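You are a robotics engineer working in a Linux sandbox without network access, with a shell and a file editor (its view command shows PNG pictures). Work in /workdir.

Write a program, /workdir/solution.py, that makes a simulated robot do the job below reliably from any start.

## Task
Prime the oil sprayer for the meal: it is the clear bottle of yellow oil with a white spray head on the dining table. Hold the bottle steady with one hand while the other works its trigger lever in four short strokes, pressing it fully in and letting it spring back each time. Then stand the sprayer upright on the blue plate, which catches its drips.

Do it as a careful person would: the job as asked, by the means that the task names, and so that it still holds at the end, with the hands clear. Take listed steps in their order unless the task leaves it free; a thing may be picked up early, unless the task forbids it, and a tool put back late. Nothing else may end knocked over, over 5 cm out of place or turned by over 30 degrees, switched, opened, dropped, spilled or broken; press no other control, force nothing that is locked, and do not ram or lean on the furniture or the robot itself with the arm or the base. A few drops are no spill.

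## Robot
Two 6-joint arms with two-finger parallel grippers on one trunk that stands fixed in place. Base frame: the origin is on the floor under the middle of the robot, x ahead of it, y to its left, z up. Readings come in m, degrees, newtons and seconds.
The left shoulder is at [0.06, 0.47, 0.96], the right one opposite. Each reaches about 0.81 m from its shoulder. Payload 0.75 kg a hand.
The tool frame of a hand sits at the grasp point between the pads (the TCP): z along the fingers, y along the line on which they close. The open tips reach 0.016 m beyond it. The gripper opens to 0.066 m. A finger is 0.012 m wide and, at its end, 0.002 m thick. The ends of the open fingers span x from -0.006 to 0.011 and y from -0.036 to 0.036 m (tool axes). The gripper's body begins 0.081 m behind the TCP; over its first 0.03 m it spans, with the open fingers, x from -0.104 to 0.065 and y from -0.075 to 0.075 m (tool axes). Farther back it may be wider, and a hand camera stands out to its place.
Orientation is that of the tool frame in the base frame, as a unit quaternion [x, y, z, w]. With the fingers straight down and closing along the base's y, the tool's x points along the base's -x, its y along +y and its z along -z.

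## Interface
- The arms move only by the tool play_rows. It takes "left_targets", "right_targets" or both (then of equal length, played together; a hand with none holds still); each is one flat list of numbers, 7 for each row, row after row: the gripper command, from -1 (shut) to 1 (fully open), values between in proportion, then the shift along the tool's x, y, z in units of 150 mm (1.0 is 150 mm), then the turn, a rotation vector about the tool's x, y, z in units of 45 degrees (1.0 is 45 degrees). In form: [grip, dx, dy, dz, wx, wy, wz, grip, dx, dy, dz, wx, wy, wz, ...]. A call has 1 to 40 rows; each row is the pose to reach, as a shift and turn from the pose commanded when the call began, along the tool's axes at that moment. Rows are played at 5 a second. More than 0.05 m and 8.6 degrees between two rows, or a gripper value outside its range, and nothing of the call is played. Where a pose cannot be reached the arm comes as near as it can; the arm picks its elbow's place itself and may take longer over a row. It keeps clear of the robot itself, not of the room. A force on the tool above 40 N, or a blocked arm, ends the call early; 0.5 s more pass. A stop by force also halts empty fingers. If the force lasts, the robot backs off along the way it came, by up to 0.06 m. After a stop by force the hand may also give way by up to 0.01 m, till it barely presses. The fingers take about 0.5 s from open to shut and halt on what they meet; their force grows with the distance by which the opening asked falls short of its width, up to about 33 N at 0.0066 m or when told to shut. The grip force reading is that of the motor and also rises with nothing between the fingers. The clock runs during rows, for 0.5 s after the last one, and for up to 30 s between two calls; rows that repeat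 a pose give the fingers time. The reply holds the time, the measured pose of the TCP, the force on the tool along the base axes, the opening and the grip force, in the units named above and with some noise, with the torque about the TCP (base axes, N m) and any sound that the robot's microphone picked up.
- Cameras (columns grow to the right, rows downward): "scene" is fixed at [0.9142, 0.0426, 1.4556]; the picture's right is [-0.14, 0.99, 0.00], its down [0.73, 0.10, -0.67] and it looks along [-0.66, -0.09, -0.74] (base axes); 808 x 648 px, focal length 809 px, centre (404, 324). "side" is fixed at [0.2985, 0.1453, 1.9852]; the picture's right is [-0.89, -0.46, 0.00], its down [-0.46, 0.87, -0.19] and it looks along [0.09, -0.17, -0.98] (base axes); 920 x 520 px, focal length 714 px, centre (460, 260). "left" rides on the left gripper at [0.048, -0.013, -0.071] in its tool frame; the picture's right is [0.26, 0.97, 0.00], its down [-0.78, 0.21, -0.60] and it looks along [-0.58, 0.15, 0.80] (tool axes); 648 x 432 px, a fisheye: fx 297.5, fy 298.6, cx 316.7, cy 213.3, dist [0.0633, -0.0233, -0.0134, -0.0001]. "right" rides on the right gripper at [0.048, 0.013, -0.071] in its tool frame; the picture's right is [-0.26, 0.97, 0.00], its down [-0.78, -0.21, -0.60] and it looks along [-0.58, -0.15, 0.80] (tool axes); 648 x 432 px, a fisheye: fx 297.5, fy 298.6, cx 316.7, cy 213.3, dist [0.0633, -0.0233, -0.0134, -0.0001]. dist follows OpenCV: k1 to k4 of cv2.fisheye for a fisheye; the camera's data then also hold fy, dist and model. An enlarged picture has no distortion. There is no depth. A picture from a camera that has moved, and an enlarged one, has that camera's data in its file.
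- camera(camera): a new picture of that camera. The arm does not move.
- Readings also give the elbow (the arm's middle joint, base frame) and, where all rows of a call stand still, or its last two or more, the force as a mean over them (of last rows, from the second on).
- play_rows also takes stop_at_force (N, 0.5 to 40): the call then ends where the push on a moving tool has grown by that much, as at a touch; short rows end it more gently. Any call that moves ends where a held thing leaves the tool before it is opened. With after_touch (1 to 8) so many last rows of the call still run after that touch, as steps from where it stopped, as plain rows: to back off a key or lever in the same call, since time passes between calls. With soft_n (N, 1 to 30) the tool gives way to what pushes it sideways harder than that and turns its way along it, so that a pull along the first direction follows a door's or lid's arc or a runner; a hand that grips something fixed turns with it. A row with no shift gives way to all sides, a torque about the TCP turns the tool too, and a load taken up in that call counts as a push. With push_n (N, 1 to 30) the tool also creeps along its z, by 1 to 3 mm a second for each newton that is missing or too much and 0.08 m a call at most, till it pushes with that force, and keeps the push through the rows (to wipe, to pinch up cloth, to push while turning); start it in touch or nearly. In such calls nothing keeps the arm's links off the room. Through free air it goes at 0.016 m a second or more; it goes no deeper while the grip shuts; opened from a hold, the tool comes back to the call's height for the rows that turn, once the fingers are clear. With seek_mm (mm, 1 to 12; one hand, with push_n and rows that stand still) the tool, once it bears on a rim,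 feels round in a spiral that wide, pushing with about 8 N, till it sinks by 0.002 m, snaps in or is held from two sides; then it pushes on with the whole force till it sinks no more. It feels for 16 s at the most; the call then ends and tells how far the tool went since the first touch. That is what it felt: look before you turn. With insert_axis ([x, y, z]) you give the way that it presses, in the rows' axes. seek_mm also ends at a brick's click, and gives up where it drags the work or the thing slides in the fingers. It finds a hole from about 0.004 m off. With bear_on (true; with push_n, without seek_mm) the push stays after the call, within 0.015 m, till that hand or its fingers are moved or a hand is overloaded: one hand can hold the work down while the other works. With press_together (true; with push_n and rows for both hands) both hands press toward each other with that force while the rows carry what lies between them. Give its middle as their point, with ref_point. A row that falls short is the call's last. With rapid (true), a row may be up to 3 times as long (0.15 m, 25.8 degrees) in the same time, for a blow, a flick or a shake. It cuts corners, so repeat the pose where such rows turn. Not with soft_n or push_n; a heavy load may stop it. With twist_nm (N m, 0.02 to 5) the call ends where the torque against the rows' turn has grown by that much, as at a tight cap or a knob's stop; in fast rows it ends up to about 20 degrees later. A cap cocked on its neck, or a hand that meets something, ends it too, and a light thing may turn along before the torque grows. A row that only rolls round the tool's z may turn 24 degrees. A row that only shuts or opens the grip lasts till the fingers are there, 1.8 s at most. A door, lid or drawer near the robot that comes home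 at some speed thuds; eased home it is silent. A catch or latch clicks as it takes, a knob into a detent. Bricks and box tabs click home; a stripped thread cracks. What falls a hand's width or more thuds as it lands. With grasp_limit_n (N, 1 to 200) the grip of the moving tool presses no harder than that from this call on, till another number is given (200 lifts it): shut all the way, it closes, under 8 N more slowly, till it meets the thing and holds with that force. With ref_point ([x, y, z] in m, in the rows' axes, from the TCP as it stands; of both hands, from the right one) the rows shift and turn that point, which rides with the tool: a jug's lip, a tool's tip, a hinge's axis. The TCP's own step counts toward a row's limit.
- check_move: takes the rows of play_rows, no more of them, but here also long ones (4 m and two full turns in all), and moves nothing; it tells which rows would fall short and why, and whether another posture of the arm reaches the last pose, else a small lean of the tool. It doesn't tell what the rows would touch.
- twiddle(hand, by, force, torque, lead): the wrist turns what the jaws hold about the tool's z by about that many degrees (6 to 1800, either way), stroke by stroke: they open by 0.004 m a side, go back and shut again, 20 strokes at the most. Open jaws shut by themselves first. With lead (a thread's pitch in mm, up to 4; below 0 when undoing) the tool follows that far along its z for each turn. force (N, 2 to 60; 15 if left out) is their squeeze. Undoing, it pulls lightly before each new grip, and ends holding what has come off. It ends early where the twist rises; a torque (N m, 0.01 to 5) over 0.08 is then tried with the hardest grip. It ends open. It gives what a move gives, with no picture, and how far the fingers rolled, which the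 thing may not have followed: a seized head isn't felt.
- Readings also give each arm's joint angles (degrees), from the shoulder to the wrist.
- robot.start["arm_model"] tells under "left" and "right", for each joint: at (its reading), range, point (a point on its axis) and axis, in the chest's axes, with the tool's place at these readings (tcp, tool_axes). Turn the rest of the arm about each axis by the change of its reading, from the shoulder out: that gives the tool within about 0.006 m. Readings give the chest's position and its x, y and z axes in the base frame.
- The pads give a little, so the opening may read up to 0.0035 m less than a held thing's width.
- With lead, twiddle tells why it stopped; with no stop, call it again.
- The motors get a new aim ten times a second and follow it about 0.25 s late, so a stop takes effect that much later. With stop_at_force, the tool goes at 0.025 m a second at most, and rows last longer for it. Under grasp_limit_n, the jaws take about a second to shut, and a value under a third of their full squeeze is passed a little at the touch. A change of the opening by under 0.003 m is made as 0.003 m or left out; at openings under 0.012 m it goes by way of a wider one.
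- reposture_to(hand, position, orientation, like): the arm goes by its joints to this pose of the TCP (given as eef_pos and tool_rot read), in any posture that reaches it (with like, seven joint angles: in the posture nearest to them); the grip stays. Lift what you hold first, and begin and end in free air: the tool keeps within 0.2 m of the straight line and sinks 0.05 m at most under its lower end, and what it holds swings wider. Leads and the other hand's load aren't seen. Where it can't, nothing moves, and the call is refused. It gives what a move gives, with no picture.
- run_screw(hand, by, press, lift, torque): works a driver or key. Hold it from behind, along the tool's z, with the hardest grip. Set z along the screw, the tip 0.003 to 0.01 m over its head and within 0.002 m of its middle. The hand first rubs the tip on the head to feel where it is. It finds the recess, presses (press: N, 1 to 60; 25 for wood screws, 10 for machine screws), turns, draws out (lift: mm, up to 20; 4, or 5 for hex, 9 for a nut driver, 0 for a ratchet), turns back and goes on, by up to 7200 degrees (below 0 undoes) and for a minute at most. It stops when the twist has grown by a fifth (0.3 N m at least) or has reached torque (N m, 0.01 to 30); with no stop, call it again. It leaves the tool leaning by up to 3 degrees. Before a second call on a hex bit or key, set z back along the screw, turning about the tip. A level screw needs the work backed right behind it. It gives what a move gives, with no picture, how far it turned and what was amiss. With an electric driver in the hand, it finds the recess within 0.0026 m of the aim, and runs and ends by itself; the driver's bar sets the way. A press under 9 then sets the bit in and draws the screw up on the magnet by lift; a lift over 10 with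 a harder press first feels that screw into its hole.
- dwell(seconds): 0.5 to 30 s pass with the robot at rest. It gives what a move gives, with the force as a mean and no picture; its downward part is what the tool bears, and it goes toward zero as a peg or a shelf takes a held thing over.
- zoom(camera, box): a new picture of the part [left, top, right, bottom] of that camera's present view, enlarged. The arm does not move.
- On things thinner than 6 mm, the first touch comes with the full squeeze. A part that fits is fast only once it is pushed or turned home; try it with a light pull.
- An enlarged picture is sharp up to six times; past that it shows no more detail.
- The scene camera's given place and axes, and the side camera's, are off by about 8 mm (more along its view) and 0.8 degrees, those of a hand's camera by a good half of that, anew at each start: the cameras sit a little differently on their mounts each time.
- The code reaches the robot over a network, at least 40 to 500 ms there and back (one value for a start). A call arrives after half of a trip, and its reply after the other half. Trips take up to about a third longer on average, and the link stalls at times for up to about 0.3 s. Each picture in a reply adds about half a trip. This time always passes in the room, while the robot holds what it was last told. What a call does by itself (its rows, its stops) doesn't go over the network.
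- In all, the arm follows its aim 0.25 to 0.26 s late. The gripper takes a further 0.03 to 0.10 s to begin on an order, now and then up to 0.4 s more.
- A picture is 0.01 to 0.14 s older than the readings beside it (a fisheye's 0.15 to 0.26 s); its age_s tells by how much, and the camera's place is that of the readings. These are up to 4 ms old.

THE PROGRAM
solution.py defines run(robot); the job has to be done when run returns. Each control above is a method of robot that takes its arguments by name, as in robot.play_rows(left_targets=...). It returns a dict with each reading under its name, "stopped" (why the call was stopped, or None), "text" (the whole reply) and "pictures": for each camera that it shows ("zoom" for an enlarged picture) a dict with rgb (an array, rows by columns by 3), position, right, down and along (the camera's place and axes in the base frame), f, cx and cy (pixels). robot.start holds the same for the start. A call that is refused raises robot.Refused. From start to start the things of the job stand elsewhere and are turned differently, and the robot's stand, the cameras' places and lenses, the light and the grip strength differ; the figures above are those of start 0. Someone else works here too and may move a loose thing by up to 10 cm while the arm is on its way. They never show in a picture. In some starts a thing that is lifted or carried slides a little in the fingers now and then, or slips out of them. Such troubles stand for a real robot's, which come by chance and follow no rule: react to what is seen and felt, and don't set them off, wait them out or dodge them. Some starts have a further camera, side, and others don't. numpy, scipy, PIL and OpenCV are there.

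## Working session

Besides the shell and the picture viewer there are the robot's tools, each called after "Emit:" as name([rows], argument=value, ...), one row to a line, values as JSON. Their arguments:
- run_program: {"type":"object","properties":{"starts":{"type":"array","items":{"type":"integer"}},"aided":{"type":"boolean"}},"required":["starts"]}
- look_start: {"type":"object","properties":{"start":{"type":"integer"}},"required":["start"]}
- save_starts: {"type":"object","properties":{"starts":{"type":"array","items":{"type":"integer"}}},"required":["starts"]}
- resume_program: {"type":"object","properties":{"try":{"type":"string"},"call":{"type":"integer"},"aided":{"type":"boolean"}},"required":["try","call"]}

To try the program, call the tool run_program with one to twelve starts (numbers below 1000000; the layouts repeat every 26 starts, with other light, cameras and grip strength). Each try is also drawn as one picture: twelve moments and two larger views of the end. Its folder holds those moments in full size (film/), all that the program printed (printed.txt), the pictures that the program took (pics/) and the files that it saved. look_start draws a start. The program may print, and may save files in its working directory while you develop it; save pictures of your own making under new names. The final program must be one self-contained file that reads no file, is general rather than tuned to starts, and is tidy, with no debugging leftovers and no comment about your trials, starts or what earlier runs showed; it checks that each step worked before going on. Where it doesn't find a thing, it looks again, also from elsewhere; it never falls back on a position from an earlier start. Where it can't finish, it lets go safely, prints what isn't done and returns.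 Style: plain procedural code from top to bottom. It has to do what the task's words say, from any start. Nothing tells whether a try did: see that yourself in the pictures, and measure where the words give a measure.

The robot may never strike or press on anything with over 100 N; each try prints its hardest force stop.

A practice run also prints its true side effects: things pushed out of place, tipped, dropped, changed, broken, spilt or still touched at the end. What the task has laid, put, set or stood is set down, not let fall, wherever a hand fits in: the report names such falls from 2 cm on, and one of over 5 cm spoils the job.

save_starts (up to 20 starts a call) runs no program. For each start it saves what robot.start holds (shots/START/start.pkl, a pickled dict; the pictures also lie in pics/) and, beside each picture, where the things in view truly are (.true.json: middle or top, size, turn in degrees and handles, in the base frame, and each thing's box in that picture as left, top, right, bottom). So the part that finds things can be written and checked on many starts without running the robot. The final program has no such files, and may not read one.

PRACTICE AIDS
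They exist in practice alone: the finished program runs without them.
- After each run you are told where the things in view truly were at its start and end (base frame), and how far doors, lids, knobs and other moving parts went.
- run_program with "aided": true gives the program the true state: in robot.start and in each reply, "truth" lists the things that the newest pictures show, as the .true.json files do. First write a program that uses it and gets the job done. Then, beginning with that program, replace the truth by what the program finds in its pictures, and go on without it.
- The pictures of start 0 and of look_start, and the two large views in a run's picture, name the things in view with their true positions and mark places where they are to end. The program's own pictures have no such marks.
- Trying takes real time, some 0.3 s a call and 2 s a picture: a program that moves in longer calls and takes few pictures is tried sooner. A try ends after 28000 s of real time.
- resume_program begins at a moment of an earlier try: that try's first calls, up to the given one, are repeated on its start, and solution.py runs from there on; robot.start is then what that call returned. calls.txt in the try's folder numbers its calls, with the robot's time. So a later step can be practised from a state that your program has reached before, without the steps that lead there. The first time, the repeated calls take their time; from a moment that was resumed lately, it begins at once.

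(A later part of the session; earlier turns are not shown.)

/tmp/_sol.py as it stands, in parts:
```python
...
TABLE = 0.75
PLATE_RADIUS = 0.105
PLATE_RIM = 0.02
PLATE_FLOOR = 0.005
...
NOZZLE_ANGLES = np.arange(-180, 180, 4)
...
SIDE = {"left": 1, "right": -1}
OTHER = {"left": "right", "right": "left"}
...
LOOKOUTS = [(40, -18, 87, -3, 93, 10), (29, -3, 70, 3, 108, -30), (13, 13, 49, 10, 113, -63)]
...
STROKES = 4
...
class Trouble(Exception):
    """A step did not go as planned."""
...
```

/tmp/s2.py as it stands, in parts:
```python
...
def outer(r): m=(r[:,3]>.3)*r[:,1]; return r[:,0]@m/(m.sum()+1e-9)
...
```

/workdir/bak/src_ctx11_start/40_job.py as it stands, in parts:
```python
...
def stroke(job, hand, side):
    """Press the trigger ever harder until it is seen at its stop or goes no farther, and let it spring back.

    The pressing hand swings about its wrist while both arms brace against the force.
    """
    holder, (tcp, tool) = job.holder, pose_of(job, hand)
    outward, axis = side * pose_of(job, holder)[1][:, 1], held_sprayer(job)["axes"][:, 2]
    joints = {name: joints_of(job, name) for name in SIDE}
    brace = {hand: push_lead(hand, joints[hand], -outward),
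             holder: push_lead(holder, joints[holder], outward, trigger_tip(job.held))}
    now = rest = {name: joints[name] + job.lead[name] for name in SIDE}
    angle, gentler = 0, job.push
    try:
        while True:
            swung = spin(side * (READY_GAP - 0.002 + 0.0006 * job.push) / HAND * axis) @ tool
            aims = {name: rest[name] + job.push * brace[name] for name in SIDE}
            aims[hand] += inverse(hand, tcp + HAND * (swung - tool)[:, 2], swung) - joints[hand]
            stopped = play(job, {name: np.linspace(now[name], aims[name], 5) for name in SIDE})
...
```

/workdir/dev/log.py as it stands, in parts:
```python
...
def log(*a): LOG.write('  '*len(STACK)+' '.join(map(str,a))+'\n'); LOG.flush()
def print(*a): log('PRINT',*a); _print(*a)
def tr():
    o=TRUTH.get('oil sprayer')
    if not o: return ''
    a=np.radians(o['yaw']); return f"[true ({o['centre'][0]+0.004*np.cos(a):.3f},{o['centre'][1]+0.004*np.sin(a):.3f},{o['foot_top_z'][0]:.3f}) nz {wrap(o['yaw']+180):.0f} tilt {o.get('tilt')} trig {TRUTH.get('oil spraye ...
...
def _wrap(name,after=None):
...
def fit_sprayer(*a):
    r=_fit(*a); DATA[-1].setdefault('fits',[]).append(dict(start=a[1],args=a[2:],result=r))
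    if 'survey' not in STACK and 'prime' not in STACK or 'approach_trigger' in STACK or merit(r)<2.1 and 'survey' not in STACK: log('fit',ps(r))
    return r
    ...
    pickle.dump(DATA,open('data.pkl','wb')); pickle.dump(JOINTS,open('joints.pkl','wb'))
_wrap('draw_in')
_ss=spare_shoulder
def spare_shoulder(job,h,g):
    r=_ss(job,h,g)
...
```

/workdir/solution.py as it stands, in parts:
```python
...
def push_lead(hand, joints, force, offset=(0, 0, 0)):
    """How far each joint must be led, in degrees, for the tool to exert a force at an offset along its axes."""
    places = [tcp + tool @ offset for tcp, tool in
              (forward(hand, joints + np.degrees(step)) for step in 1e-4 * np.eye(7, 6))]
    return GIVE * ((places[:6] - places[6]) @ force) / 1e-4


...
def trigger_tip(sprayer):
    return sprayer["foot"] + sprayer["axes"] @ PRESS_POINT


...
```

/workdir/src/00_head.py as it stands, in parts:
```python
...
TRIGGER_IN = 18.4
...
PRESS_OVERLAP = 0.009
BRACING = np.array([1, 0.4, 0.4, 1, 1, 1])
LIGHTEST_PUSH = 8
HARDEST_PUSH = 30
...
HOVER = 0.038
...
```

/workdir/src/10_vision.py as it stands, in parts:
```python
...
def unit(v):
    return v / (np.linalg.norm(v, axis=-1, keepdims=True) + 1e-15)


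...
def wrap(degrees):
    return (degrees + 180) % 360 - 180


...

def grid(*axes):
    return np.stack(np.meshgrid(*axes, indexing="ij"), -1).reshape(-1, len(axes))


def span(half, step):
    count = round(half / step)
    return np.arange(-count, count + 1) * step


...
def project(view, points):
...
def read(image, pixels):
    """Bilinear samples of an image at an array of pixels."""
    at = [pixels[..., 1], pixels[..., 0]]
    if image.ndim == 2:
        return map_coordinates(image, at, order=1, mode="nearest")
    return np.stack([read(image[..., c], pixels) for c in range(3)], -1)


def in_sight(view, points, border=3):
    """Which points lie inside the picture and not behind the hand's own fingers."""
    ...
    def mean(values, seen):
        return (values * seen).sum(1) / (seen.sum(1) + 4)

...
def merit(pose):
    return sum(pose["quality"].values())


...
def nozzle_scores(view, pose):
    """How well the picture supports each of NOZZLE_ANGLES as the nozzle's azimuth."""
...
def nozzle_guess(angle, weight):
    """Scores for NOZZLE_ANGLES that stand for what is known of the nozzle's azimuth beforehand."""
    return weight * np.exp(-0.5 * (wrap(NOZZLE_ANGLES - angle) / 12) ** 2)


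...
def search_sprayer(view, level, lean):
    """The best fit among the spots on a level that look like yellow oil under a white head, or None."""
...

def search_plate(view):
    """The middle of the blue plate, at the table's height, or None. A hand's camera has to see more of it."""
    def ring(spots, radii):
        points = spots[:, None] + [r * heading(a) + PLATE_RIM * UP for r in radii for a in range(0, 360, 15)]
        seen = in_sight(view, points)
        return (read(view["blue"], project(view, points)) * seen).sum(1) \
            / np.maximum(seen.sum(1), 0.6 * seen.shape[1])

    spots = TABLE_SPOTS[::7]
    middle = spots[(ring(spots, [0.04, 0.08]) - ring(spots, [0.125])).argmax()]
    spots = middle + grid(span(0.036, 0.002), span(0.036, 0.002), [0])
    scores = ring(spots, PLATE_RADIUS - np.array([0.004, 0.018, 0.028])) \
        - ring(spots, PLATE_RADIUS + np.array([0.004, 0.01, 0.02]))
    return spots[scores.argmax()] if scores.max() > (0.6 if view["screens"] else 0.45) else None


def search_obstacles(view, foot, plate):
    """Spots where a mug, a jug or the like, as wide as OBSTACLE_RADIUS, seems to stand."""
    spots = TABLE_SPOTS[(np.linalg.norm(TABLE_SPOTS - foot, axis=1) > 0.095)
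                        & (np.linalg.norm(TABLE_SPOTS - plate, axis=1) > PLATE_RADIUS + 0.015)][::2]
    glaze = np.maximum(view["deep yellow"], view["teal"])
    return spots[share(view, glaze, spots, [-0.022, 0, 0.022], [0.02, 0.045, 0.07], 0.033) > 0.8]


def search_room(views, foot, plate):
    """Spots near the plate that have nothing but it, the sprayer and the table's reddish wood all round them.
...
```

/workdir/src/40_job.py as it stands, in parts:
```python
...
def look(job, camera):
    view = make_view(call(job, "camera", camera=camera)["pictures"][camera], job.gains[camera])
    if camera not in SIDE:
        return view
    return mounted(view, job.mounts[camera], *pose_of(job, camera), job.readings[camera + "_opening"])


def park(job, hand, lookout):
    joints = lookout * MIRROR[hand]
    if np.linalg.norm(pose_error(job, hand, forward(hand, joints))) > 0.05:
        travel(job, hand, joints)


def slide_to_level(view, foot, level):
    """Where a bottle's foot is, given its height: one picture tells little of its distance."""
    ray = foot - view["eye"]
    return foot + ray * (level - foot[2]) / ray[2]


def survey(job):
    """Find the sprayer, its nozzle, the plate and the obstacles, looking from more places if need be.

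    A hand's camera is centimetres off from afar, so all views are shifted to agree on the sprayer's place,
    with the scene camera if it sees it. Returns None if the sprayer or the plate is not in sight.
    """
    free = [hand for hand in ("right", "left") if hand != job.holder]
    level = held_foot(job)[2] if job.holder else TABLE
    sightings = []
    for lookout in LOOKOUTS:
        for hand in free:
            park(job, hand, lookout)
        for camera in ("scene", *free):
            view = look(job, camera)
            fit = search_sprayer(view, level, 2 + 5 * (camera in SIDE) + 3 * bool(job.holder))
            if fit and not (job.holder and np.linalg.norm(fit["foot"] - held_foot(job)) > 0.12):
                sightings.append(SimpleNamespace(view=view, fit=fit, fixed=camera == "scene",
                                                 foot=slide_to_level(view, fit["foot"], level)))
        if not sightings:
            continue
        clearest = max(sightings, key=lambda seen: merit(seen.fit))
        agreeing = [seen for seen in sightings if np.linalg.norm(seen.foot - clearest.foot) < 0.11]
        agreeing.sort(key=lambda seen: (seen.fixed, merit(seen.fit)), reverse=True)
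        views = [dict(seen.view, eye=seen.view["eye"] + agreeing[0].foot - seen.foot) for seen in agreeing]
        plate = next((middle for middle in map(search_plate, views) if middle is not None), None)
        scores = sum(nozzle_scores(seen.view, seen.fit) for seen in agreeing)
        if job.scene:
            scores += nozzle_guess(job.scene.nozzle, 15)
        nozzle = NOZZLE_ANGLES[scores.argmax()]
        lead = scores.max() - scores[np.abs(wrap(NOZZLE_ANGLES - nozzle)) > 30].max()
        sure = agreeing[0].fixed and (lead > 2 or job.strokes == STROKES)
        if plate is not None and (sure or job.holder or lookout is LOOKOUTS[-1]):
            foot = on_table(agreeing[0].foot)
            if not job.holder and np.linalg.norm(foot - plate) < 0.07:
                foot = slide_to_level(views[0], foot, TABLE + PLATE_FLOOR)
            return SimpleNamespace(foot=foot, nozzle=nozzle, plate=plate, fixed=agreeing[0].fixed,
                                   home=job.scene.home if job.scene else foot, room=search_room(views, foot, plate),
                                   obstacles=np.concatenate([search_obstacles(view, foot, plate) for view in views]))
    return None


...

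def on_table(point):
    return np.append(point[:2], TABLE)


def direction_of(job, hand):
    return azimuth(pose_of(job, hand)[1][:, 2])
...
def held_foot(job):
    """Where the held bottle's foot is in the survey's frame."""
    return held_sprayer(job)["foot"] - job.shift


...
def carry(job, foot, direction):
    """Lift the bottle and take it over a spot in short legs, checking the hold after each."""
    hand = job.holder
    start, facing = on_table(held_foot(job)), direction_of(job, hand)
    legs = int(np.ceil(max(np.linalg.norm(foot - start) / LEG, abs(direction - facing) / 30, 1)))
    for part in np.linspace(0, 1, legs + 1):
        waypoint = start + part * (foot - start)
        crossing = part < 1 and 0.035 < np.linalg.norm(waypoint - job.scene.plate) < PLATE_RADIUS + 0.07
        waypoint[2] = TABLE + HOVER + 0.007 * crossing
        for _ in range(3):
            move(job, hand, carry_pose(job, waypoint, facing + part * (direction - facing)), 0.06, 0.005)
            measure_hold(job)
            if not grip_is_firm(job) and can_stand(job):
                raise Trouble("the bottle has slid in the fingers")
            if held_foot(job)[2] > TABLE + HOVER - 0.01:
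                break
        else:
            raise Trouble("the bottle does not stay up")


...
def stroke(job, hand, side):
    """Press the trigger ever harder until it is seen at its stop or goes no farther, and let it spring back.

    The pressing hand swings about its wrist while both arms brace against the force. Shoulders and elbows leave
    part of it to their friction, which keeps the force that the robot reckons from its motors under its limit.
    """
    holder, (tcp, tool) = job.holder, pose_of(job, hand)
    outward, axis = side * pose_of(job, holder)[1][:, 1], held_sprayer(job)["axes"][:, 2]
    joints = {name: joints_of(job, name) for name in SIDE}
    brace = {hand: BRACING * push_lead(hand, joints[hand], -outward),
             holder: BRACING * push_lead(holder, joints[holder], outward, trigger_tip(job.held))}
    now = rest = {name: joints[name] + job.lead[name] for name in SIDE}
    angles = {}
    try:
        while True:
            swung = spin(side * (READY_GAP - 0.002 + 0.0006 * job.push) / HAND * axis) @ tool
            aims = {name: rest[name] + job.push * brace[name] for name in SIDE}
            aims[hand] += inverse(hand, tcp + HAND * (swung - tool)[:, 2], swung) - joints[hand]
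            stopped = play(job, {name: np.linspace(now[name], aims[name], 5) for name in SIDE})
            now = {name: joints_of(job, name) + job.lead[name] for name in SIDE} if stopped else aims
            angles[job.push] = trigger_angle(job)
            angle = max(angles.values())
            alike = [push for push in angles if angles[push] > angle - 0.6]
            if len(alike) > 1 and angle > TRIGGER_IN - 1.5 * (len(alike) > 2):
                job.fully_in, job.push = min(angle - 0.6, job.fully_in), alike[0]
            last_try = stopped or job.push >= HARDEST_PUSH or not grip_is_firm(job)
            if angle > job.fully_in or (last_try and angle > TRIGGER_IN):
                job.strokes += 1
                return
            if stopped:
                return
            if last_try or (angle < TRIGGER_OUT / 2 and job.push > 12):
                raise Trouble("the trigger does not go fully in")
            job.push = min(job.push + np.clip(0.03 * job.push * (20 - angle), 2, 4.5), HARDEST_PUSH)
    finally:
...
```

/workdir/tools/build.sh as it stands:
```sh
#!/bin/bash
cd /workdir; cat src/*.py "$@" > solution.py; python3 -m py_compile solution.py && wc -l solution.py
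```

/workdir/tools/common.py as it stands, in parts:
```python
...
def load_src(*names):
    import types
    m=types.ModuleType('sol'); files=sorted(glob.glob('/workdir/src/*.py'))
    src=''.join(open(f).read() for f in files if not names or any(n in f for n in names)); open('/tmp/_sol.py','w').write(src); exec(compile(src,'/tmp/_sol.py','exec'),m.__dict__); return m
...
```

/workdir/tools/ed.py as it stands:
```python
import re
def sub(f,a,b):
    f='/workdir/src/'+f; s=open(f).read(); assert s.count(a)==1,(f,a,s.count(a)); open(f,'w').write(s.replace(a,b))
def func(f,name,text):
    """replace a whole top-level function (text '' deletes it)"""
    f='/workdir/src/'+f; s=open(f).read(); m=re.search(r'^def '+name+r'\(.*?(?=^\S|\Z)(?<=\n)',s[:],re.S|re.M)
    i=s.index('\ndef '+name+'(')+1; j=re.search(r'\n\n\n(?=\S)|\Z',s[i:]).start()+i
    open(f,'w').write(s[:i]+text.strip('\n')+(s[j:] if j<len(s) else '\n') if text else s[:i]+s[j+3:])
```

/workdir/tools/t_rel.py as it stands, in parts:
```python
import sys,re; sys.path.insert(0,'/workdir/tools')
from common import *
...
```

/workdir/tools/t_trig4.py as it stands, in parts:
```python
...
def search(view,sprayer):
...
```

```bash
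cd /workdir; rm -rf bak/src_run041; cp -r src bak/src_run041; python - <<'EOF'
import sys; sys.path.insert(0,'/workdir/tools')
from ed import *
func('10_vision.py','search_plate','''
def search_plate(view):
    """The middle of the blue plate, at the table's height, or None if too little of it shows to tell.

    It is the disc that covers most blue and least wood; what hides it or shines on it counts for nothing.
    """
    step = 0.003
    ahead, across = np.arange(0.15, 0.95, step), span(PLATE_RADIUS, step)
    spots = grid(ahead, span(0.6, step), [TABLE + PLATE_RIM])
    evidence = read(view["blue"] - view["wood"], project(view, spots)) * in_sight(view, spots)
    disc = np.hypot(across, across[:, None]) < PLATE_RADIUS
    scores = cv2.filter2D(evidence.reshape(len(ahead), -1), -1, disc / disc.sum(), borderType=cv2.BORDER_CONSTANT)
    best = spots[scores.ravel() > scores.max() - 0.012]
    return on_table(best.mean(0)) if scores.max() > 0.25 and np.ptp(best, axis=0).max() < 0.03 else None
''')
func('40_job.py','on_table','')
sub('10_vision.py','''def grid(*axes):''','''def on_table(point):
    return np.append(point[:2], TABLE)


def grid(*axes):''')
func('40_job.py','survey','''
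def survey(job):
    """Find the sprayer, its nozzle, the plate and the obstacles, looking from more places if need be.

    A hand's camera is centimetres off from afar, so all views are shifted to agree on the sprayer's place,
    with the scene camera if it sees it. Returns None if the sprayer or the plate is not in sight.
    """
    sightings = []
    for lookout in LOOKOUTS:
        for hand in ("right", "left"):
            park(job, hand, lookout)
        for camera in ("scene", "right", "left"):
            view = look(job, camera)
            fit = search_sprayer(view, TABLE, 2 + 5 * (camera in SIDE))
            if fit:
                sightings.append(SimpleNamespace(view=view, fit=fit, fixed=camera == "scene",
                                                 foot=slide_to_level(view, fit["foot"], TABLE)))
        if not sightings:
            continue
        clearest = max(sightings, key=lambda seen: merit(seen.fit))
        agreeing = [seen for seen in sightings if np.linalg.norm(seen.foot - clearest.foot) < 0.11]
        agreeing.sort(key=lambda seen: (seen.fixed, merit(seen.fit)), reverse=True)
        views = [dict(seen.view, eye=seen.view["eye"] + agreeing[0].foot - seen.foot) for seen in agreeing]
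        plate = next((middle for middle in map(search_plate, views) if middle is not None), None)
        scores = sum(nozzle_scores(seen.view, seen.fit) for seen in agreeing)
        if job.scene:
            scores += nozzle_guess(job.scene.nozzle, 15)
        nozzle = NOZZLE_ANGLES[scores.argmax()]
        lead = scores.max() - scores[np.abs(wrap(NOZZLE_ANGLES - nozzle)) > 30].max()
        sure = agreeing[0].fixed and (lead > 2 or job.strokes == STROKES)
        if plate is not None and (sure or lookout is LOOKOUTS[-1]):
            foot = agreeing[0].foot
            if np.linalg.norm(foot - plate) < 0.07:
                foot = slide_to_level(views[0], foot, TABLE + PLATE_FLOOR)
            return SimpleNamespace(foot=foot, nozzle=nozzle, plate=plate, fixed=agreeing[0].fixed,
                                   home=job.scene.home if job.scene else foot, room=search_room(views, foot, plate),
                                   obstacles=np.concatenate([search_obstacles(view, foot, plate) for view in views]))
    return None
''')
func('40_job.py','bring','''
def sight_held(job):
    """For each view, its line of sight and how far the held bottle is seen from its supposed place beside the plate.

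    The scene camera also tells of the plate's place when the holding hand hides the bottle.
    """
    hand, foot = OTHER[job.holder], held_foot(job)
    sights = {}
    for camera, lookout in [("scene", LOOKOUTS[0])] + [(hand, lookout) for lookout in LOOKOUTS]:
        park(job, hand, lookout)
        view = look(job, camera)
        plate, fit = search_plate(view), search_sprayer(view, foot[2], 5 + 5 * (camera in SIDE))
        found = fit and np.linalg.norm(fit["foot"] - foot) < 0.12
        if plate is not None and (found or (camera == "scene" and job.scene.fixed)):
            seen = slide_to_level(view, fit["foot"], foot[2]) if found else foot
            sights[camera] = unit(seen - view["eye"]), (seen - plate) - (foot - job.scene.plate)
        if hand in sights:
            break
    return sights.values()


def check_place(job):
    """Correct the supposed places of the held bottle and the plate by a look; returns by how much.

    A view counts only across its line of sight, and the arm's readings count as much as a view.
    What all views put down as too far off for an error of these readings is a move of the plate.
    """
    sights = sight_held(job)
    least = min((miss for _, miss in sights), key=np.linalg.norm, default=np.zeros(3))
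    if np.linalg.norm(least) > 0.04:
        job.scene.plate = job.scene.plate - least
        return np.linalg.norm(least)
    weight, pull = np.eye(3), np.zeros(3)
    for ray, miss in sights:
        across = np.eye(3) - np.outer(ray, ray)
        weight, pull = weight + across, pull + across @ miss
    drift = np.linalg.solve(weight, pull) * [1, 1, 0]
    job.shift = job.shift - drift
    return np.linalg.norm(drift)


def bring(job, choose, tolerance):
    """Carry the bottle to the place that choose names, until a look shows it there and the plate where it was."""
    for _ in range(4):
        cost, foot, direction = choose()
        if not np.isfinite(cost):
            raise Trouble("the holding hand does not reach the place where the bottle has to go")
        carry(job, foot, direction)
        if check_place(job) < tolerance:
            return
''')
EOF
cat > tools/t_fuse.py <<'EOF'
# replay the held-bottle looks of old runs through the fusion
import sys,re; sys.path.insert(0,'/workdir/tools')
from common import *
np.set_printoptions(suppress=True,linewidth=200)
S=load_src(); R=pickle.load(open('/tmp/plates_res.pkl','rb')); RR={(e['path'],e['i']):e for e in R}; C=[]
vec=lambda t:np.array(t.split(),float)
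for r in sorted({e['path'] for e in R}):
    D=pickle.load(open(r+'/data.pkl','rb')); z=.75; case=None
    for l in open(r+'/log.txt'):
        l=l.strip()
        if m:=re.search(r' z(0\.\d+) ',l): z=float(m[1])
        if l.startswith('>grasp'): plate=last; fresh=True
        if l.startswith('>prime'): fresh=True
        if m:=re.match(r'<survey foot \[(.*?)\] nz \S+ plate \[(.*?)\]',l): last=vec(m[2])
        if m:=re.match(r'>carry #\d+ \[(.*?)\]',l): goal=vec(m[1])
        if l.startswith('<survey'): case=None
        if m:=re.match(r'search_sprayer \[(\d+)\] (?:None|foot \[(.*?)\])',l):
            i=int(m[1]); e=RR.get((r,i))
            if not e or not e['holder']: continue
            foot=np.append(goal[:2],z)
            if case is None: case=dict(run=r[-11:],i=i,fresh=fresh,near=np.linalg.norm(goal-plate)<.03,true=(e['foot']-e['true']-foot+plate)*[1,1,0],sights={}); C.append(case); fresh=False
            eye=np.array(D[i]['pic']['position']); found=m[2] and np.linalg.norm(vec(m[2])-foot)<.12
            if e['s']>.25 and e['ext']<.016 and (found or e['cam']=='scene') and e['cam'] not in case['sights']:
                seen=S.slide_to_level({'eye':eye},vec(m[2]),z) if found else foot
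                case['sights'][e['cam']]=S.unit(seen-eye),seen-np.append(e['m'],.75)-foot+plate
P=lambda a:(np.nanpercentile(a,[50,75,90,97,100])*1e3).round().astype(int)
for name,sel in(('fresh, over plate',lambda c:c['fresh'] and c['near']),('fresh, elsewhere',lambda c:c['fresh'] and not c['near']),('later',lambda c:not c['fresh'])):
    cs=[c for c in C if sel(c)]; print(name,len(cs),'views',np.bincount([len(c['sights']) for c in cs]),'open loop',P([np.linalg.norm(c['true']) for c in cs]))
    for w in(.5,1,2,4):
        E=[]
        for c in cs:
            W,p=np.eye(3),np.zeros(3)
            for ray,miss in c['sights'].values(): a=w*(np.eye(3)-np.outer(ray,ray)); W=W+a; p=p+a@miss
            E.append(np.linalg.norm(np.linalg.solve(W,p)*[1,1,0]-c['true']))
        print('   weight',w,P(E))
    print('   least miss',P([min([np.linalg.norm(m) for _,m in c['sights'].values()],default=0) for c in cs]))
EOF
python tools/t_fuse.py
```

```text
fresh, over plate 84 views [ 0 33 51] open loop [ 7 11 15 24 33]
   weight 0.5 [ 6  8 15 19 34]
   weight 1 [ 5  8 12 19 34]
   weight 2 [ 5  8 13 18 35]
   weight 4 [ 5  8 14 18 35]
   least miss [ 5  9 15 26 39]
fresh, elsewhere 84 views [ 0 56 28] open loop [11 14 19 26 39]
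   weight 0.5 [ 8 12 14 21 24]
   weight 1 [ 6 10 13 18 23]
   weight 2 [ 6  9 13 18 22]
   weight 4 [ 5  9 12 19 21]
   least miss [10 13 17 33 47]
later 30 views [ 0 11 19] open loop [ 17  34  72 120 121]
   weight 0.5 [ 11  32  62  97 106]
   weight 1 [11 31 58 86 99]
   weight 2 [13 30 53 77 93]
   weight 4 [13 30 49 70 88]
   least miss [ 5 10 17 30 34]
```

```bash
cd /workdir; grep -h 'plan_grasp' runs/041_start43/log.txt runs/041_start69/log.txt | cut -c1-200; grep 'trigger_angle\|STOPPED\|>stroke\|PRINT\|>prime\|>set_down' runs/041_start43/log.txt | sed 's/grip point in tool.*nozzle [-0-9.]* //; s/trigger_angle \(-*[0-9]*\.[0-9]\)[0-9]*/ta \1/; s/the force on.*//' | cut -c1-150; n=$(grep -n '>withdraw' runs/041_start69/log.txt | head -1 | cut -d: -f1); tail -n +$n runs/041_start69/log.txt | grep -v '^left_\|^right_\|^t:\|fit \[' | cut -c1-170 | head -50
```

```text
plan_grasp namespace(hand='right', grasp=(10), foot=array([0.5128499, 0.048931 , 0.75     ]), direction=(92.5), final=True, cost=(9.388427117491522))
plan_grasp namespace(hand='left', grasp=(0), foot=array([0.52162824, 0.03563976, 0.755     ]), direction=(-85), final=False, cost=(4.529512508466479))
plan_grasp namespace(hand='left', grasp=(-20), foot=array([0.551, 0.239, 0.75 ]), direction=(-75), final=False, cost=(4.560411299172629))
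plan_grasp namespace(hand='left', grasp=(30), foot=array([0.526, 0.064, 0.75 ]), direction=(-82.5), final=True, cost=(1.5772802593674558))
plan_grasp namespace(hand='right', grasp=(15), foot=array([0.51459224, 0.03315979, 0.75      ]), direction=(92.5), final=True, cost=(5.978446872474212))
>prime #34
  ta -0.0 [true (0.511,0.043,0.768) nz 1 tilt 3 trig -0.0] [21] push 8.0 F [10.0, 5.0] o0.0573 
  >stroke #45 left -1.0
    ta 11.1 [true (0.508,0.044,0.768) nz 1 tilt 4 trig 11.4] [22] push 8.0 F [8.0, 9.0] o0.0575 
    ta 11.9 [true (0.508,0.044,0.768) nz 1 tilt 4 trig 13.2] [23] push 10.1 F [7.0, 8.0] o0.0573 
    ta 13.3 [true (0.508,0.044,0.769) nz 1 tilt 4 trig 14.9] [24] push 12.6 F [9.0, 30.0] o0.0573 
    ta 15.3 [true (0.509,0.044,0.769) nz 1 tilt 5 trig 16.8] [25] push 15.1 F [10.0, 36.0] o0.0575 
    ta 17.8 [true (0.510,0.043,0.769) nz 1 tilt 6 trig 18.8] [26] push 17.2 F [13.0, 25.0] o0.0575 
    STOPPED play_rows stopped in row 4 (right hand): 
    ta 1.7 [true (0.502,0.048,0.767) nz 3 tilt 7 trig 0.2] [27] push 19.2 F [9.0, 7.0] o0.0578 
  ta 0.6 [true (0.516,0.038,0.770) nz 0 tilt 5 trig -0.0] [28] push 19.2 F [14.0, 2.0] o0.0578 
  >stroke #61 left -1.0
    ta 16.7 [true (0.513,0.036,0.766) nz -1 tilt 9 trig 20.0] [29] push 19.2 F [9.0, 21.0] o0.0598 
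    ta 19.4 [true (0.512,0.037,0.766) nz -1 tilt 10 trig 20.0] [30] push 21.2 F [11.0, 27.0] o0.0601 
    STOPPED play_rows stopped in row 3 (right hand): 
    ta 1.5 [true (0.505,0.042,0.764) nz 1 tilt 11 trig 0.1] [31] push 23.2 F [8.0, 15.0] o0.0601 
  ta 0.4 [true (0.518,0.033,0.766) nz -2 tilt 8 trig -0.0] [32] push 23.2 F [5.0, 11.0] o0.0601 
  >stroke #71 left -1.0
    ta 18.3 [true (0.513,0.035,0.765) nz -2 tilt 11 trig 20.0] [33] push 23.2 F [27.0, 16.0] o0.0617 
PRINT Starting again: the trigger does not go fully in
  STOPPED play_rows stopped in row 6 (right hand): 
>set_down #89
  STOPPED play_rows stopped in row 7 (right hand): 
PRINT Starting again: the bottle has slid in the fingers
>set_down #120
>set_down #161
>prime #201
  ta 0.0 [true (0.518,0.063,0.785) nz -173 tilt 3 trig -0.0] [89] push 8.0 F [4.0, 12.0] o0.0559 
  >stroke #213 right -1.0
    ta 12.8 [true (0.522,0.066,0.786) nz -172 tilt 4 trig 12.4] [90] push 8.0 F [7.0, 7.0] o0.0559 
    ta 13.2 [true (0.522,0.067,0.787) nz -172 tilt 4 trig 12.9] [91] push 10.0 F [11.0, 14.0] o0.0559 
    ta 14.5 [true (0.522,0.066,0.787) nz -172 tilt 4 trig 14.5] [92] push 12.0 F [13.0, 15.0] o0.0559 
    ta 17.0 [true (0.522,0.065,0.787) nz -173 tilt 5 trig 17.6] [93] push 14.0 F [15.0, 10.0] o0.0561 
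    ta 18.9 [true (0.522,0.064,0.787) nz -173 tilt 6 trig 19.2] [94] push 16.0 F [18.0, 11.0] o0.0561 
    ta 20.0 [true (0.521,0.064,0.787) nz -173 tilt 6 trig 20.0] [95] push 18.0 F [22.0, 22.0] o0.0561 
  ta 1.3 [true (0.517,0.061,0.785) nz -174 tilt 6 trig -0.0] [96] push 18.0 F [11.0, 13.0] o0.0561 
  >stroke #229 right -1.0
    ta 19.8 [true (0.520,0.061,0.788) nz -173 tilt 7 trig 20.0] [97] push 18.0 F [14.0, 17.0] o0.0565 
    ta 19.1 [true (0.521,0.061,0.789) nz -173 tilt 8 trig 20.0] [98] push 20.0 F [23.0, 21.0] o0.0565 
    ta 19.1 [true (0.521,0.062,0.789) nz -173 tilt 8 trig 20.0] [99] push 22.0 F [16.0, 22.0] o0.0565 
    ta 19.1 [true (0.523,0.062,0.789) nz -173 tilt 8 trig 20.0] [100] push 24.0 F [26.0, 27.0] o0.0567 
    ta 19.3 [true (0.523,0.063,0.789) nz -173 tilt 9 trig 20.0] [101] push 26.0 F [25.0, 22.0] o0.0567 
  ta 1.5 [true (0.519,0.062,0.788) nz -174 tilt 7 trig -0.0] [102] push 18.0 F [12.0, 15.0] o0.0567 
  >stroke #243 right -1.0
    STOPPED play_rows stopped in row 4 (right hand): 
    ta 0.2 [true (0.531,0.073,0.789) nz -172 tilt 8 trig 0.3] [103] push 18.0 F [6.0, 17.0] o0.0567 
  ta 2.4 [true (0.512,0.056,0.787) nz -176 tilt 6 trig -0.0] [104] push 18.0 F [6.0, 15.0] o0.0565 
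  >stroke #251 right -1.0
    ta 19.9 [true (0.515,0.059,0.787) nz -176 tilt 8 trig 20.0] [105] push 18.0 F [20.0, 36.0] o0.0567 
  ta 1.5 [true (0.508,0.055,0.784) nz -178 tilt 7 trig -0.0] [106] push 18.0 F [10.0, 10.0] o0.0567 
>set_down #270
PRINT The sprayer is primed and stands on the blue plate.
  >withdraw #73 left
    drive l [0.6   0.02  0.949] F[-15   9   0] o0.0 err [ 1.5  1.2 -2.8] [0.3 0.3 0.3] t133.6 [true (0.505,0.040,0.771) nz -8 tilt 6 trig -0.0]
    drive l [0.581 0.107 0.947] F[-10   2  -2] o0.0 err [ 0.5 -0.8 -4.8] [0.2 0.2 0.1] t137.1 [true (0.504,0.040,0.771) nz -8 tilt 6 trig -0.0]
    travel l [0.581 0.108 1.162] F[-2  0 -8] o0.0 err [ 1.3  0.3 -2.5] q[19.1, 33.1, 0.0, 64.6, -77.9, -61.3, 60.2] t138.2
    set_grip l [0.581 0.108 1.163] F[ 5 -2 -6] o0.0659 [true (0.504,0.040,0.771) nz -8 tilt 6 trig -0.0]
>carry #77 [0.532 0.048 0.75 ] 60
  burden 2.217 eased 0.0 shoulder 59.1 -> 66.5
  drive r [0.535 0.039 0.89 ] F[ 7  4 -4] o0.0597 err [ 1.3 -0.5 -0.2] [ 0.  -0.1 -0.2] t142.5 [true (0.522,0.048,0.768) nz -8 tilt 4 trig -0.0]
  burden 2.282 eased 0.5 shoulder 66.5 -> 67.1
  hold grip point in tool [-5.8  1.9 -1.1] axis [-53.9   6.8 -18.3] nozzle -103.6 z0.788 [true (0.522,0.048,0.768) nz -8 tilt 4 trig -0.0]
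  burden 2.282 eased 15.5 shoulder 66.5 -> 67.0
  drive r [0.535 0.044 0.89 ] F[ 9  6 -3] o0.0597 err [-1.1 -0.3 -1.1] [-0.1 -0.1  0.2] t145.2 [true (0.522,0.053,0.768) nz -9 tilt 4 trig -0.0]
  burden 2.29 eased 0.0 shoulder 66.8 -> 67.0
  hold grip point in tool [-5.7  1.9 -1.3] axis [-53.9   6.8 -18.3] nozzle -103.6 z0.787 [true (0.522,0.053,0.768) nz -9 tilt 4 trig -0.0]
  burden 2.29 eased 30.5 shoulder 66.8 -> 67.1
  drive r [0.538 0.05  0.891] F[-5 -3 -2] o0.0597 err [0.1 0.2 0.2] [-0.2  0.6 -0.1] t148.0 [true (0.526,0.059,0.769) nz -11 tilt 4 trig -0.0]
  burden 2.306 eased 0.5 shoulder 67.3 -> 67.7
  hold grip point in tool [-5.7  2.  -1.2] axis [-53.9   6.9 -18.3] nozzle -103.7 z0.788 [true (0.526,0.059,0.769) nz -11 tilt 4 trig -0.0]
>survey #83
  travel l [0.299 0.284 1.188] F[ 7 -5  6] o0.0659 err [-2.3  2.6  6.2] q[39.9, -19.0, 0.0, 86.9, -3.1, 92.9, 10.3] t152.7
  search_sprayer [35] None
  search_sprayer [36] foot [0.538  0.0279 0.7542] lean [-9.9 11.4] nz 1.0 q [0.46, 0.62, 1.49]
  search_plate [0.518 0.058 0.75 ] 0.99 true [0.525, 0.064, 0.761]
<survey foot [0.516 0.048 0.75 ] nz -76 plate [0.518 0.058 0.75 ] obst 0 [true (0.526,0.059,0.769) nz -11 tilt 4 trig -0.0]
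search_plate [0.532 0.05  0.75 ] 0.99 true [0.525, 0.064, 0.761]
>straighten #87
  hold grip point in tool [-5.7  1.9 -1.4] axis [-53.8   6.7 -18.5] nozzle -103.6 z0.788 [true (0.526,0.059,0.769) nz -11 tilt 4 trig -0.0]
  burden 2.306 eased 0.0 shoulder 67.4 -> 71.0
  STOPPED play_rows stopped in row 5 (right hand): the force on the tool passed its limit at 40 N (the readings are from after the stop); the commanded pose is now the me
  drive r [0.538 0.048 0.898] F[-2  0 -1] o0.0597 err [ 1.3 -0.3  6.3] [ 0.6 -0.8 -0.1] t158.7 [true (0.525,0.056,0.775) nz -7 tilt 3 trig -0.0]
>set_down #89
  STOPPED play_rows stopped in row 7 (right hand): the force on the tool passed its limit at 40 N (the readings are from after the stop); the commanded pose is now the me
  drive r [0.537 0.048 0.89 ] F[ 9  7 -2] o0.0597 err [-0.3 -0.3  2.4] [-0.  -0.3 -0.2] t161.0 [true (0.525,0.056,0.767) nz -7 tilt 3 trig -0.0]
  REACH right hand out of reach, approached as far as the arm can: row 4 (row 4: joint 2 at its end (1 is at the shoulder); short by 0.003 m and 0.0 degrees)
  drive r [0.537 0.045 0.877] F[11  6  2] o0.0597 err [-0.9 -3.  -0.8] [-0.3 -0.  -0.4] t162.4 [true (0.524,0.053,0.755) nz -7 tilt 3 trig -0.0]
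  REACH right hand out of reach, approached as far as the arm can: row 3 (row 3: joint 2 at its end (1 is at the shoulder); short by 0.005 m and 0.0 degrees)
  drive r [0.536 0.046 0.877] F[8 4 3] o0.0597 err [-1.2 -2.8  9.2] [ 0.1 -0.4 -0.3] t163.7 [true (0.523,0.053,0.754) nz -7 tilt 3 trig -0.0]
  REACH right hand out of reach, approached as far as the arm can: row 3 (row 3: joint 2 at its end (1 is at the shoulder); short by 0.006 m and 0.0 degrees)
  drive r [0.538 0.044 0.876] F[13  6  5] o0.0591 err [ 0.9 -4.  18.3] [ 0.9 -0.5 -0.7] t164.9 [true (0.525,0.052,0.755) nz -6 tilt 2 trig -0.0]
>release #93
  travel r [0.538 0.044 0.876] F[-29 -18   3] o0.0591 err [-0.  -0.1  0.1] q[33.1, 70.5, 0.0, 32.8, -102.6, -60.6, 93.1] t165.8
  set_grip r [0.539 0.045 0.876] F[-18 -10   4] o0.0659 [true (0.528,0.046,0.755) nz -6 tilt 1 trig -0.0]
  STOPPED play_rows stopped in row 3 (right hand): the force on the tool passed its limit at 40 N (the readings are from after the stop); the commanded pose is now the me
  drive r [0.535 0.042 0.864] F[-17 -10   3] o0.0659 err [ -1.3  -2.2 -13.4] [-0.6  0.5 -0.2] t169.2 [true (0.525,0.046,0.755) nz -7 tilt 0 trig -0.0]
  drive r [0.537 0.043 0.867] F[-24 -17   5] o0.0659 err [0.2 0.3 4.3] [ 0.2  0.1 -0.1] t171.7 [true (0.525,0.046,0.755) nz -7 tilt 0 trig -0.0]
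>withdraw #100 right
  drive r [ 0.546 -0.048  0.859] F[ 3  1 -5] o0.0659 err [ 0.  -1.1 -8.2] [-0.3  0.4  0.3] t175.6 [true (0.525,0.047,0.755) nz -8 tilt 0 trig -0.0]
  travel r [ 0.537 -0.051  1.051] F[26 10 -1] o0.0659 err [-0.2  0.3 -5.5] q[24.8, 40.4, 0.0, 60.4, -98.7, -65.9, 77.4] t176.9
>survey #102
  travel r [ 0.3   -0.283  1.188] F[10  8 10] o0.0659 err [-1.6 -2.   6.2] q[40.0, -18.8, 0.0, 86.7, -3.2, 92.8, 10.1] t180.8
```

```bash
cd /workdir; for rc in 040_start56:66:74 036_start0:66:75 041_start43:50:58 041_start43:228:254 038_start43:53:62; do IFS=: read r a b <<< "$rc"; echo "== $r: $(grep '>stroke' runs/$r/log.txt | awk '{print $2}' | tr '\n' ' ')"; awk -v a=$a -v b=$b '{d=$2-p; p=$2; if($1>=a&&$1<=b) printf "%s:%s+%.1f%s  ", $1, substr($4,1,4), d, (NF>4?"*":"")}' runs/$r/calls.txt; echo; done; head -3 runs/040_start56/calls.txt; grep -h -o 'stopped in row [0-9]* ([a-z]* hand): the force[^|]*' runs/0[34]*/log.txt | sed 's/row [0-9]* ([a-z]* hand)//' | sort | uniq -c
```

```text
== 040_start56: #40 #58 #65 #71 #80 
66:play+1.6  67:came+0.4  68:play+3.1  69:came+0.4  70:play+3.7  71:repo+1.1  72:play+2.0  73:came+0.4  74:play+3.2  
== 036_start0: #38 #54 #63 #72 #79 
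66:play+2.4  67:came+0.1  68:play+2.8  69:play+1.8  70:play+1.8  71:play+1.8  72:repo+0.8  73:play+1.9  74:came+0.1  75:play+2.3  
== 041_start43: #45 #61 #71 #213 #229 #243 #251 
50:play+2.8  51:came+0.1  52:play+2.8  53:came+0.1  54:play+2.8  55:came+0.1  56:play+2.9  57:came+0.2  58:play+2.7  
== 041_start43: #45 #61 #71 #213 #229 #243 #251 
228:play+3.2  229:repo+0.8  230:play+1.4  231:came+0.1  232:play+2.7  233:came+0.1  234:play+2.7  235:came+0.1  236:play+2.8  237:came+0.1  238:play+2.7  239:came+0.1  240:play+2.8  241:came+0.1  242:play+3.1  243:repo+0.8  244:play+1.8  245:came+0.1  246:play+2.9  247:came+0.1  248:play+3.3  249:play+1.8  250:play+1.8  251:repo+0.8  252:play+1.4  253:came+0.1  254:play+2.7  
== 038_start43: #45 #67 #77 #84 #91 #103 #115 
53:came+0.1  54:play+2.8  55:came+0.1  56:play+2.8  57:came+0.1  58:play+2.9  59:came+0.1  60:play+3.0  61:came+0.1  62:play+3.2  
1 2.2 s reposture_to
2 3.9 s reposture_to
3 4.3 s camera
      3 stopped in : the force on the tool passed its limit at 40 N (the readings are from after the stop); the commanded pose is now the measured one
     29 stopped in : the force on the tool passed its limit at 40 N (the readings are from after the stop); the commanded pose is now the measured one 
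```

```bash
cd /workdir; python - <<'EOF'
import sys; sys.path.insert(0,'/workdir/tools')
from ed import *
sub('00_head.py','BRACING = np.array([1, 0.4, 0.4, 1, 1, 1])\n','UNBRACED = np.array([0.0, 1.3, 0.63, 0.0, 0.0, 0.0])\n')
sub('40_job.py','''    brace = {hand: BRACING * push_lead(hand, joints[hand], -outward),
             holder: BRACING * push_lead(holder, joints[holder], outward, trigger_tip(job.held))}''','''    brace = {hand: push_lead(hand, joints[hand], -outward),
             holder: push_lead(holder, joints[holder], outward, trigger_tip(job.held))}''')
sub('40_job.py','''            aims = {name: rest[name] + job.push * brace[name] for name in SIDE}
''','''            leads = {name: job.push * brace[name] for name in SIDE}
            aims = {name: rest[name] + leads[name] - np.clip(leads[name], -UNBRACED, UNBRACED) for name in SIDE}
''')
sub('40_job.py','''            alike = [push for push in angles if angles[push] > angle - 0.6]
''','''            enough = next(push for push in angles if angles[push] > angle - 0.6)
            alike = [push for push in angles if push >= enough and angles[push] > angle - 1.5]
''')
sub('40_job.py','''min(angle - 0.6, job.fully_in), alike[0]''','''min(angle - 0.6, job.fully_in), enough''')
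sub('40_job.py','''(last_try and angle > TRIGGER_IN):''','''(last_try and angle > TRIGGER_IN - bool(stopped)):''')
sub('40_job.py','''    for part in np.linspace(0, 1, legs + 1):
''','''    aloft = held_foot(job)[2] > TABLE + HOVER / 2
    for part in np.linspace(0, 1, legs + 1)[int(aloft):]:
''')
s=open('/workdir/dev/log.py').read()
s=s.replace("_wrap('draw_in')","_wrap('draw_in')\n_wrap('check_place',lambda r,job:f\"{r:.3f} believed {np.round((held_foot(job)-job.scene.plate)[:2]*1e3)} {tr()} plate {TRUTH.get('side plate',{}).get('centre')}\")\n_after('sight_held',lambda r,job:[(np.round(a,2),np.round(b[:2]*1e3)) for a,b in r])")
s=s.replace("if 'survey' not in STACK and 'prime' not in STACK or 'approach_trigger' in STACK or merit(r)<2.1 and 'survey' not in STACK:","if 'survey' not in STACK and 'check_place' not in STACK and ('prime' not in STACK or 'approach_trigger' in STACK or merit(r)<2.1):")
open('/workdir/dev/log.py','w').write(s)
EOF
tools/build.sh dev/log.py; python -c "import ast;ast.parse(open('solution.py').read())"
```

```text
1531 solution.py
```

Emit:
run_program(starts=[58,70,43,69,37,56,64,55,100,101,102,104], aided=true)

```text
start 58: the program ran to its end; ended at 266 s after 146 calls; force stops 0; side effects: none; picture: runs/042_start58/film.png
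truly, at the start (base frame, m): oil sprayer middle [0.559, -0.042, 0.87], turned -9.0 degrees; oil sprayer trigger middle [0.522, -0.037, 0.943], turned to -0.0 degrees (shut 0.0, open 20.0); side plate middle [0.51, 0.12, 0.761], turned 90.0 degrees; mug middle [0.624, -0.317, 0.798], turned -110.0 degrees
truly, at the end (base frame, m): oil sprayer middle [0.512, 0.122, 0.875], turned -8.0 degrees; oil sprayer trigger middle [0.475, 0.127, 0.948], turned to -0.0 degrees (shut 0.0, open 20.0); side plate middle [0.51, 0.12, 0.761], turned 90.0 degrees
truly, parts that move: oil sprayer trigger turns from 0 (shut) to 20 (open) degrees: -0 at the start, -0 to 20 on the way, -0 at the end
The sprayer is primed and stands on the blue plate.

start 70: the program ran to its end; ended at 354 s after 192 calls; force stops 0; side effects: none; picture: runs/042_start70/film.png
truly, at the start (base frame, m): oil sprayer middle [0.468, -0.111, 0.87], turned -94.0 degrees; oil sprayer trigger middle [0.471, -0.074, 0.943], turned to -0.0 degrees (shut 0.0, open 20.0); side plate middle [0.48, 0.164, 0.761], turned -179.0 degrees; mug middle [0.624, -0.317, 0.798], turned -110.0 degrees
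truly, at the end (base frame, m): oil sprayer middle [0.497, 0.164, 0.875], turned -171.0 degrees; oil sprayer trigger middle [0.534, 0.17, 0.948], turned to -0.0 degrees (shut 0.0, open 20.0); side plate middle [0.48, 0.164, 0.761], turned -179.0 degrees
truly, parts that move: oil sprayer trigger turns from 0 (shut) to 20 (open) degrees: -0 at the start, -0 to 20 on the way, -0 at the end
Starting again: the trigger does not point to the side of the holding hand
The sprayer is primed and stands on the blue plate.

start 43: the program ran to its end; ended at 466 s after 264 calls; force stops 0; side effects: none; picture: runs/042_start43/film.png
truly, at the start (base frame, m): oil sprayer middle [0.526, -0.168, 0.87], turned 101.0 degrees; oil sprayer trigger middle [0.533, -0.205, 0.943], turned to -0.0 degrees (shut 0.0, open 20.0); side plate middle [0.525, 0.064, 0.761], turned 0.0 degrees
truly, at the end (base frame, m): oil sprayer middle [0.522, 0.057, 0.875], turned 5.0 degrees; oil sprayer trigger middle [0.485, 0.054, 0.948], turned to -0.0 degrees (shut 0.0, open 20.0); side plate middle [0.525, 0.064, 0.761], turned 0.0 degrees
truly, parts that move: oil sprayer trigger turns from 0 (shut) to 20 (open) degrees: -0 at the start, -0 to 20 on the way, -0 at the end
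Starting again: a move of the right hand was stopped: stopped in row 6 (right hand): the held thing left the tool; the commanded pose is now the measured one
Starting again: the free hand does not find the trigger
Starting again: the bottle has slid in the fingers
The sprayer is primed and stands on the blue plate.

start 69: the program ran to its end; ended at 180 s after 105 calls; force stops 0; side effects: none; picture: runs/042_start69/film.png
truly, at the start (base frame, m): oil sprayer middle [0.526, -0.168, 0.87], turned 101.0 degrees; oil sprayer trigger middle [0.533, -0.205, 0.943], turned to -0.0 degrees (shut 0.0, open 20.0); side plate middle [0.525, 0.064, 0.761], turned 0.0 degrees; mug middle [0.674, -0.367, 0.798], turned -110.0 degrees
truly, at the end (base frame, m): oil sprayer middle [0.521, 0.043, 0.875], turned 152.0 degrees; oil sprayer trigger middle [0.554, 0.026, 0.948], turned to -0.0 degrees (shut 0.0, open 20.0); side plate middle [0.525, 0.064, 0.761], turned 0.0 degrees
truly, parts that move: oil sprayer trigger turns from 0 (shut) to 20 (open) degrees: -0 at the start, -0 to 20 on the way, -0 at the end
The sprayer is primed and stands on the blue plate.

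start 37: the program ran to its end; ended at 301 s after 152 calls; force stops 0; side effects: none; picture: runs/042_start37/film.png
truly, at the start (base frame, m): oil sprayer middle [0.536, -0.176, 0.87], turned -169.0 degrees; oil sprayer trigger middle [0.573, -0.169, 0.943], turned to -0.0 degrees (shut 0.0, open 20.0); side plate middle [0.478, 0.054, 0.761], turned -90.0 degrees
truly, at the end (base frame, m): oil sprayer middle [0.475, 0.069, 0.875], turned -12.0 degrees; oil sprayer trigger middle [0.439, 0.077, 0.948], turned to -0.0 degrees (shut 0.0, open 20.0); side plate middle [0.478, 0.054, 0.761], turned -90.0 degrees
truly, parts that move: oil sprayer trigger turns from 0 (shut) to 20 (open) degrees: -0 at the start, -0 to 20 on the way, -0 at the end
The sprayer is primed and stands on the blue plate.

start 56: the program ran to its end; ended at 243 s after 120 calls; force stops 1, the hardest at 40 N; side effects: none; picture: runs/042_start56/film.png
truly, at the start (base frame, m): oil sprayer middle [0.536, -0.122, 0.87], turned -62.0 degrees; oil sprayer trigger middle [0.519, -0.089, 0.943], turned to -0.0 degrees (shut 0.0, open 20.0); side plate middle [0.51, 0.07, 0.761], turned 90.0 degrees; mug middle [0.624, -0.367, 0.798], turned -110.0 degrees
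truly, at the end (base frame, m): oil sprayer middle [0.51, 0.068, 0.875], turned -22.0 degrees; oil sprayer trigger middle [0.475, 0.083, 0.948], turned to -0.0 degrees (shut 0.0, open 20.0); side plate middle [0.51, 0.07, 0.761], turned 90.0 degrees
truly, parts that move: oil sprayer trigger turns from 0 (shut) to 20 (open) degrees: -0 at the start, -0 to 20 on the way, -0 at the end
The sprayer is primed and stands on the blue plate.

start 64: the program ran to its end; ended at 280 s after 157 calls; force stops 0; side effects: none; picture: runs/042_start64/film.png
truly, at the start (base frame, m): oil sprayer middle [0.594, -0.167, 0.87], turned -135.0 degrees; oil sprayer trigger middle [0.62, -0.14, 0.943], turned to -0.0 degrees (shut 0.0, open 20.0); side plate middle [0.51, 0.07, 0.761], turned 90.0 degrees
truly, at the end (base frame, m): oil sprayer middle [0.507, 0.06, 0.875], turned -32.0 degrees; oil sprayer trigger middle [0.475, 0.08, 0.948], turned to -0.0 degrees (shut 0.0, open 20.0); side plate middle [0.51, 0.07, 0.761], turned 90.0 degrees
truly, parts that move: oil sprayer trigger turns from 0 (shut) to 20 (open) degrees: -0 at the start, -0 to 20 on the way, -0 at the end
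The sprayer is primed and stands on the blue plate.

start 55: the program ran to its end; ended at 192 s after 121 calls; force stops 0; side effects: none; picture: runs/042_start55/film.png
truly, at the start (base frame, m): oil sprayer middle [0.635, -0.182, 0.87], turned -91.0 degrees; oil sprayer trigger middle [0.636, -0.145, 0.943], turned to -0.0 degrees (shut 0.0, open 20.0); side plate middle [0.494, 0.074, 0.761], turned -5.0 degrees
truly, at the end (base frame, m): oil sprayer middle [0.481, 0.078, 0.875], turned -24.0 degrees; oil sprayer trigger middle [0.446, 0.093, 0.948], turned to -0.0 degrees (shut 0.0, open 20.0); side plate middle [0.494, 0.074, 0.761], turned -5.0 degrees; mug middle [0.624, -0.317, 0.798], turned -110.0 degrees
truly, parts that move: oil sprayer trigger turns from 0 (shut) to 20 (open) degrees: -0 at the start, -0 to 20 on the way, -0 at the end
The sprayer is primed and stands on the blue plate.

start 100: the program ran to its end; ended at 283 s after 157 calls; force stops 0; side effects: none; picture: runs/042_start100/film.png
truly, at the start (base frame, m): oil sprayer middle [0.517, -0.038, 0.87], turned -87.0 degrees; oil sprayer trigger middle [0.515, 0.0, 0.943], turned to -0.0 degrees (shut 0.0, open 20.0); side plate middle [0.488, 0.249, 0.761], turned 93.0 degrees
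truly, at the end (base frame, m): oil sprayer middle [0.487, 0.251, 0.875], turned 9.0 degrees; oil sprayer trigger middle [0.45, 0.246, 0.948], turned to -0.0 degrees (shut 0.0, open 20.0); side plate middle [0.488, 0.249, 0.761], turned 93.0 degrees
truly, parts that move: oil sprayer trigger turns from 0 (shut) to 20 (open) degrees: -0 at the start, -0 to 20 on the way, -0 at the end
The sprayer is primed and stands on the blue plate.

start 101: the program ran to its end; ended at 334 s after 191 calls; force stops 0; side effects: none; picture: runs/042_start101/film.png
truly, at the start (base frame, m): oil sprayer middle [0.318, -0.196, 0.87], turned -109.0 degrees; oil sprayer trigger middle [0.33, -0.16, 0.943], turned to -0.0 degrees (shut 0.0, open 20.0); side plate middle [0.526, 0.006, 0.761], turned -47.0 degrees; mug middle [0.322, -0.418, 0.798], turned -155.0 degrees; tea jug middle [0.653, -0.378, 0.807], turned -115.0 degrees
truly, at the end (base frame, m): oil sprayer middle [0.529, 0.005, 0.875], turned -16.0 degrees; oil sprayer trigger middle [0.493, 0.016, 0.948], turned to -0.0 degrees (shut 0.0, open 20.0); side plate middle [0.526, 0.006, 0.761], turned -47.0 degrees; mug middle [0.322, -0.418, 0.798], turned -155.0 degrees
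truly, parts that move: oil sprayer trigger turns from 0 (shut) to 20 (open) degrees: -0 at the start, -0 to 20 on the way, -0 at the end
The sprayer is primed and stands on the blue plate.

start 102: the program ran to its end; ended at 197 s after 102 calls; force stops 0; side effects: none; picture: runs/042_start102/film.png
truly, at the start (base frame, m): oil sprayer middle [0.519, -0.131, 0.87], turned -95.0 degrees; oil sprayer trigger middle [0.523, -0.093, 0.943], turned to -0.0 degrees (shut 0.0, open 20.0); side plate middle [0.51, 0.07, 0.761], turned 90.0 degrees
truly, at the end (base frame, m): oil sprayer middle [0.506, 0.071, 0.875], turned -15.0 degrees; oil sprayer trigger middle [0.469, 0.081, 0.948], turned to -0.0 degrees (shut 0.0, open 20.0); side plate middle [0.51, 0.07, 0.761], turned 90.0 degrees
truly, parts that move: oil sprayer trigger turns from 0 (shut) to 20 (open) degrees: -0 at the start, -0 to 20 on the way, -0 at the end
The sprayer is primed and stands on the blue plate.

start 104: the program ran to its end; ended at 158 s after 97 calls; force stops 0; side effects: none; picture: runs/042_start104/film.png
truly, at the start (base frame, m): oil sprayer middle [0.487, -0.123, 0.87], turned -35.0 degrees; oil sprayer trigger middle [0.456, -0.101, 0.943], turned to -0.0 degrees (shut 0.0, open 20.0); side plate middle [0.51, 0.07, 0.761], turned 90.0 degrees
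truly, at the end (base frame, m): oil sprayer middle [0.516, 0.07, 0.875], turned -31.0 degrees; oil sprayer trigger middle [0.484, 0.089, 0.948], turned to -0.0 degrees (shut 0.0, open 20.0); side plate middle [0.51, 0.07, 0.761], turned 90.0 degrees
truly, parts that move: oil sprayer trigger turns from 0 (shut) to 20 (open) degrees: -0 at the start, -0 to 20 on the way, -0 at the end
The sprayer is primed and stands on the blue plate.
```

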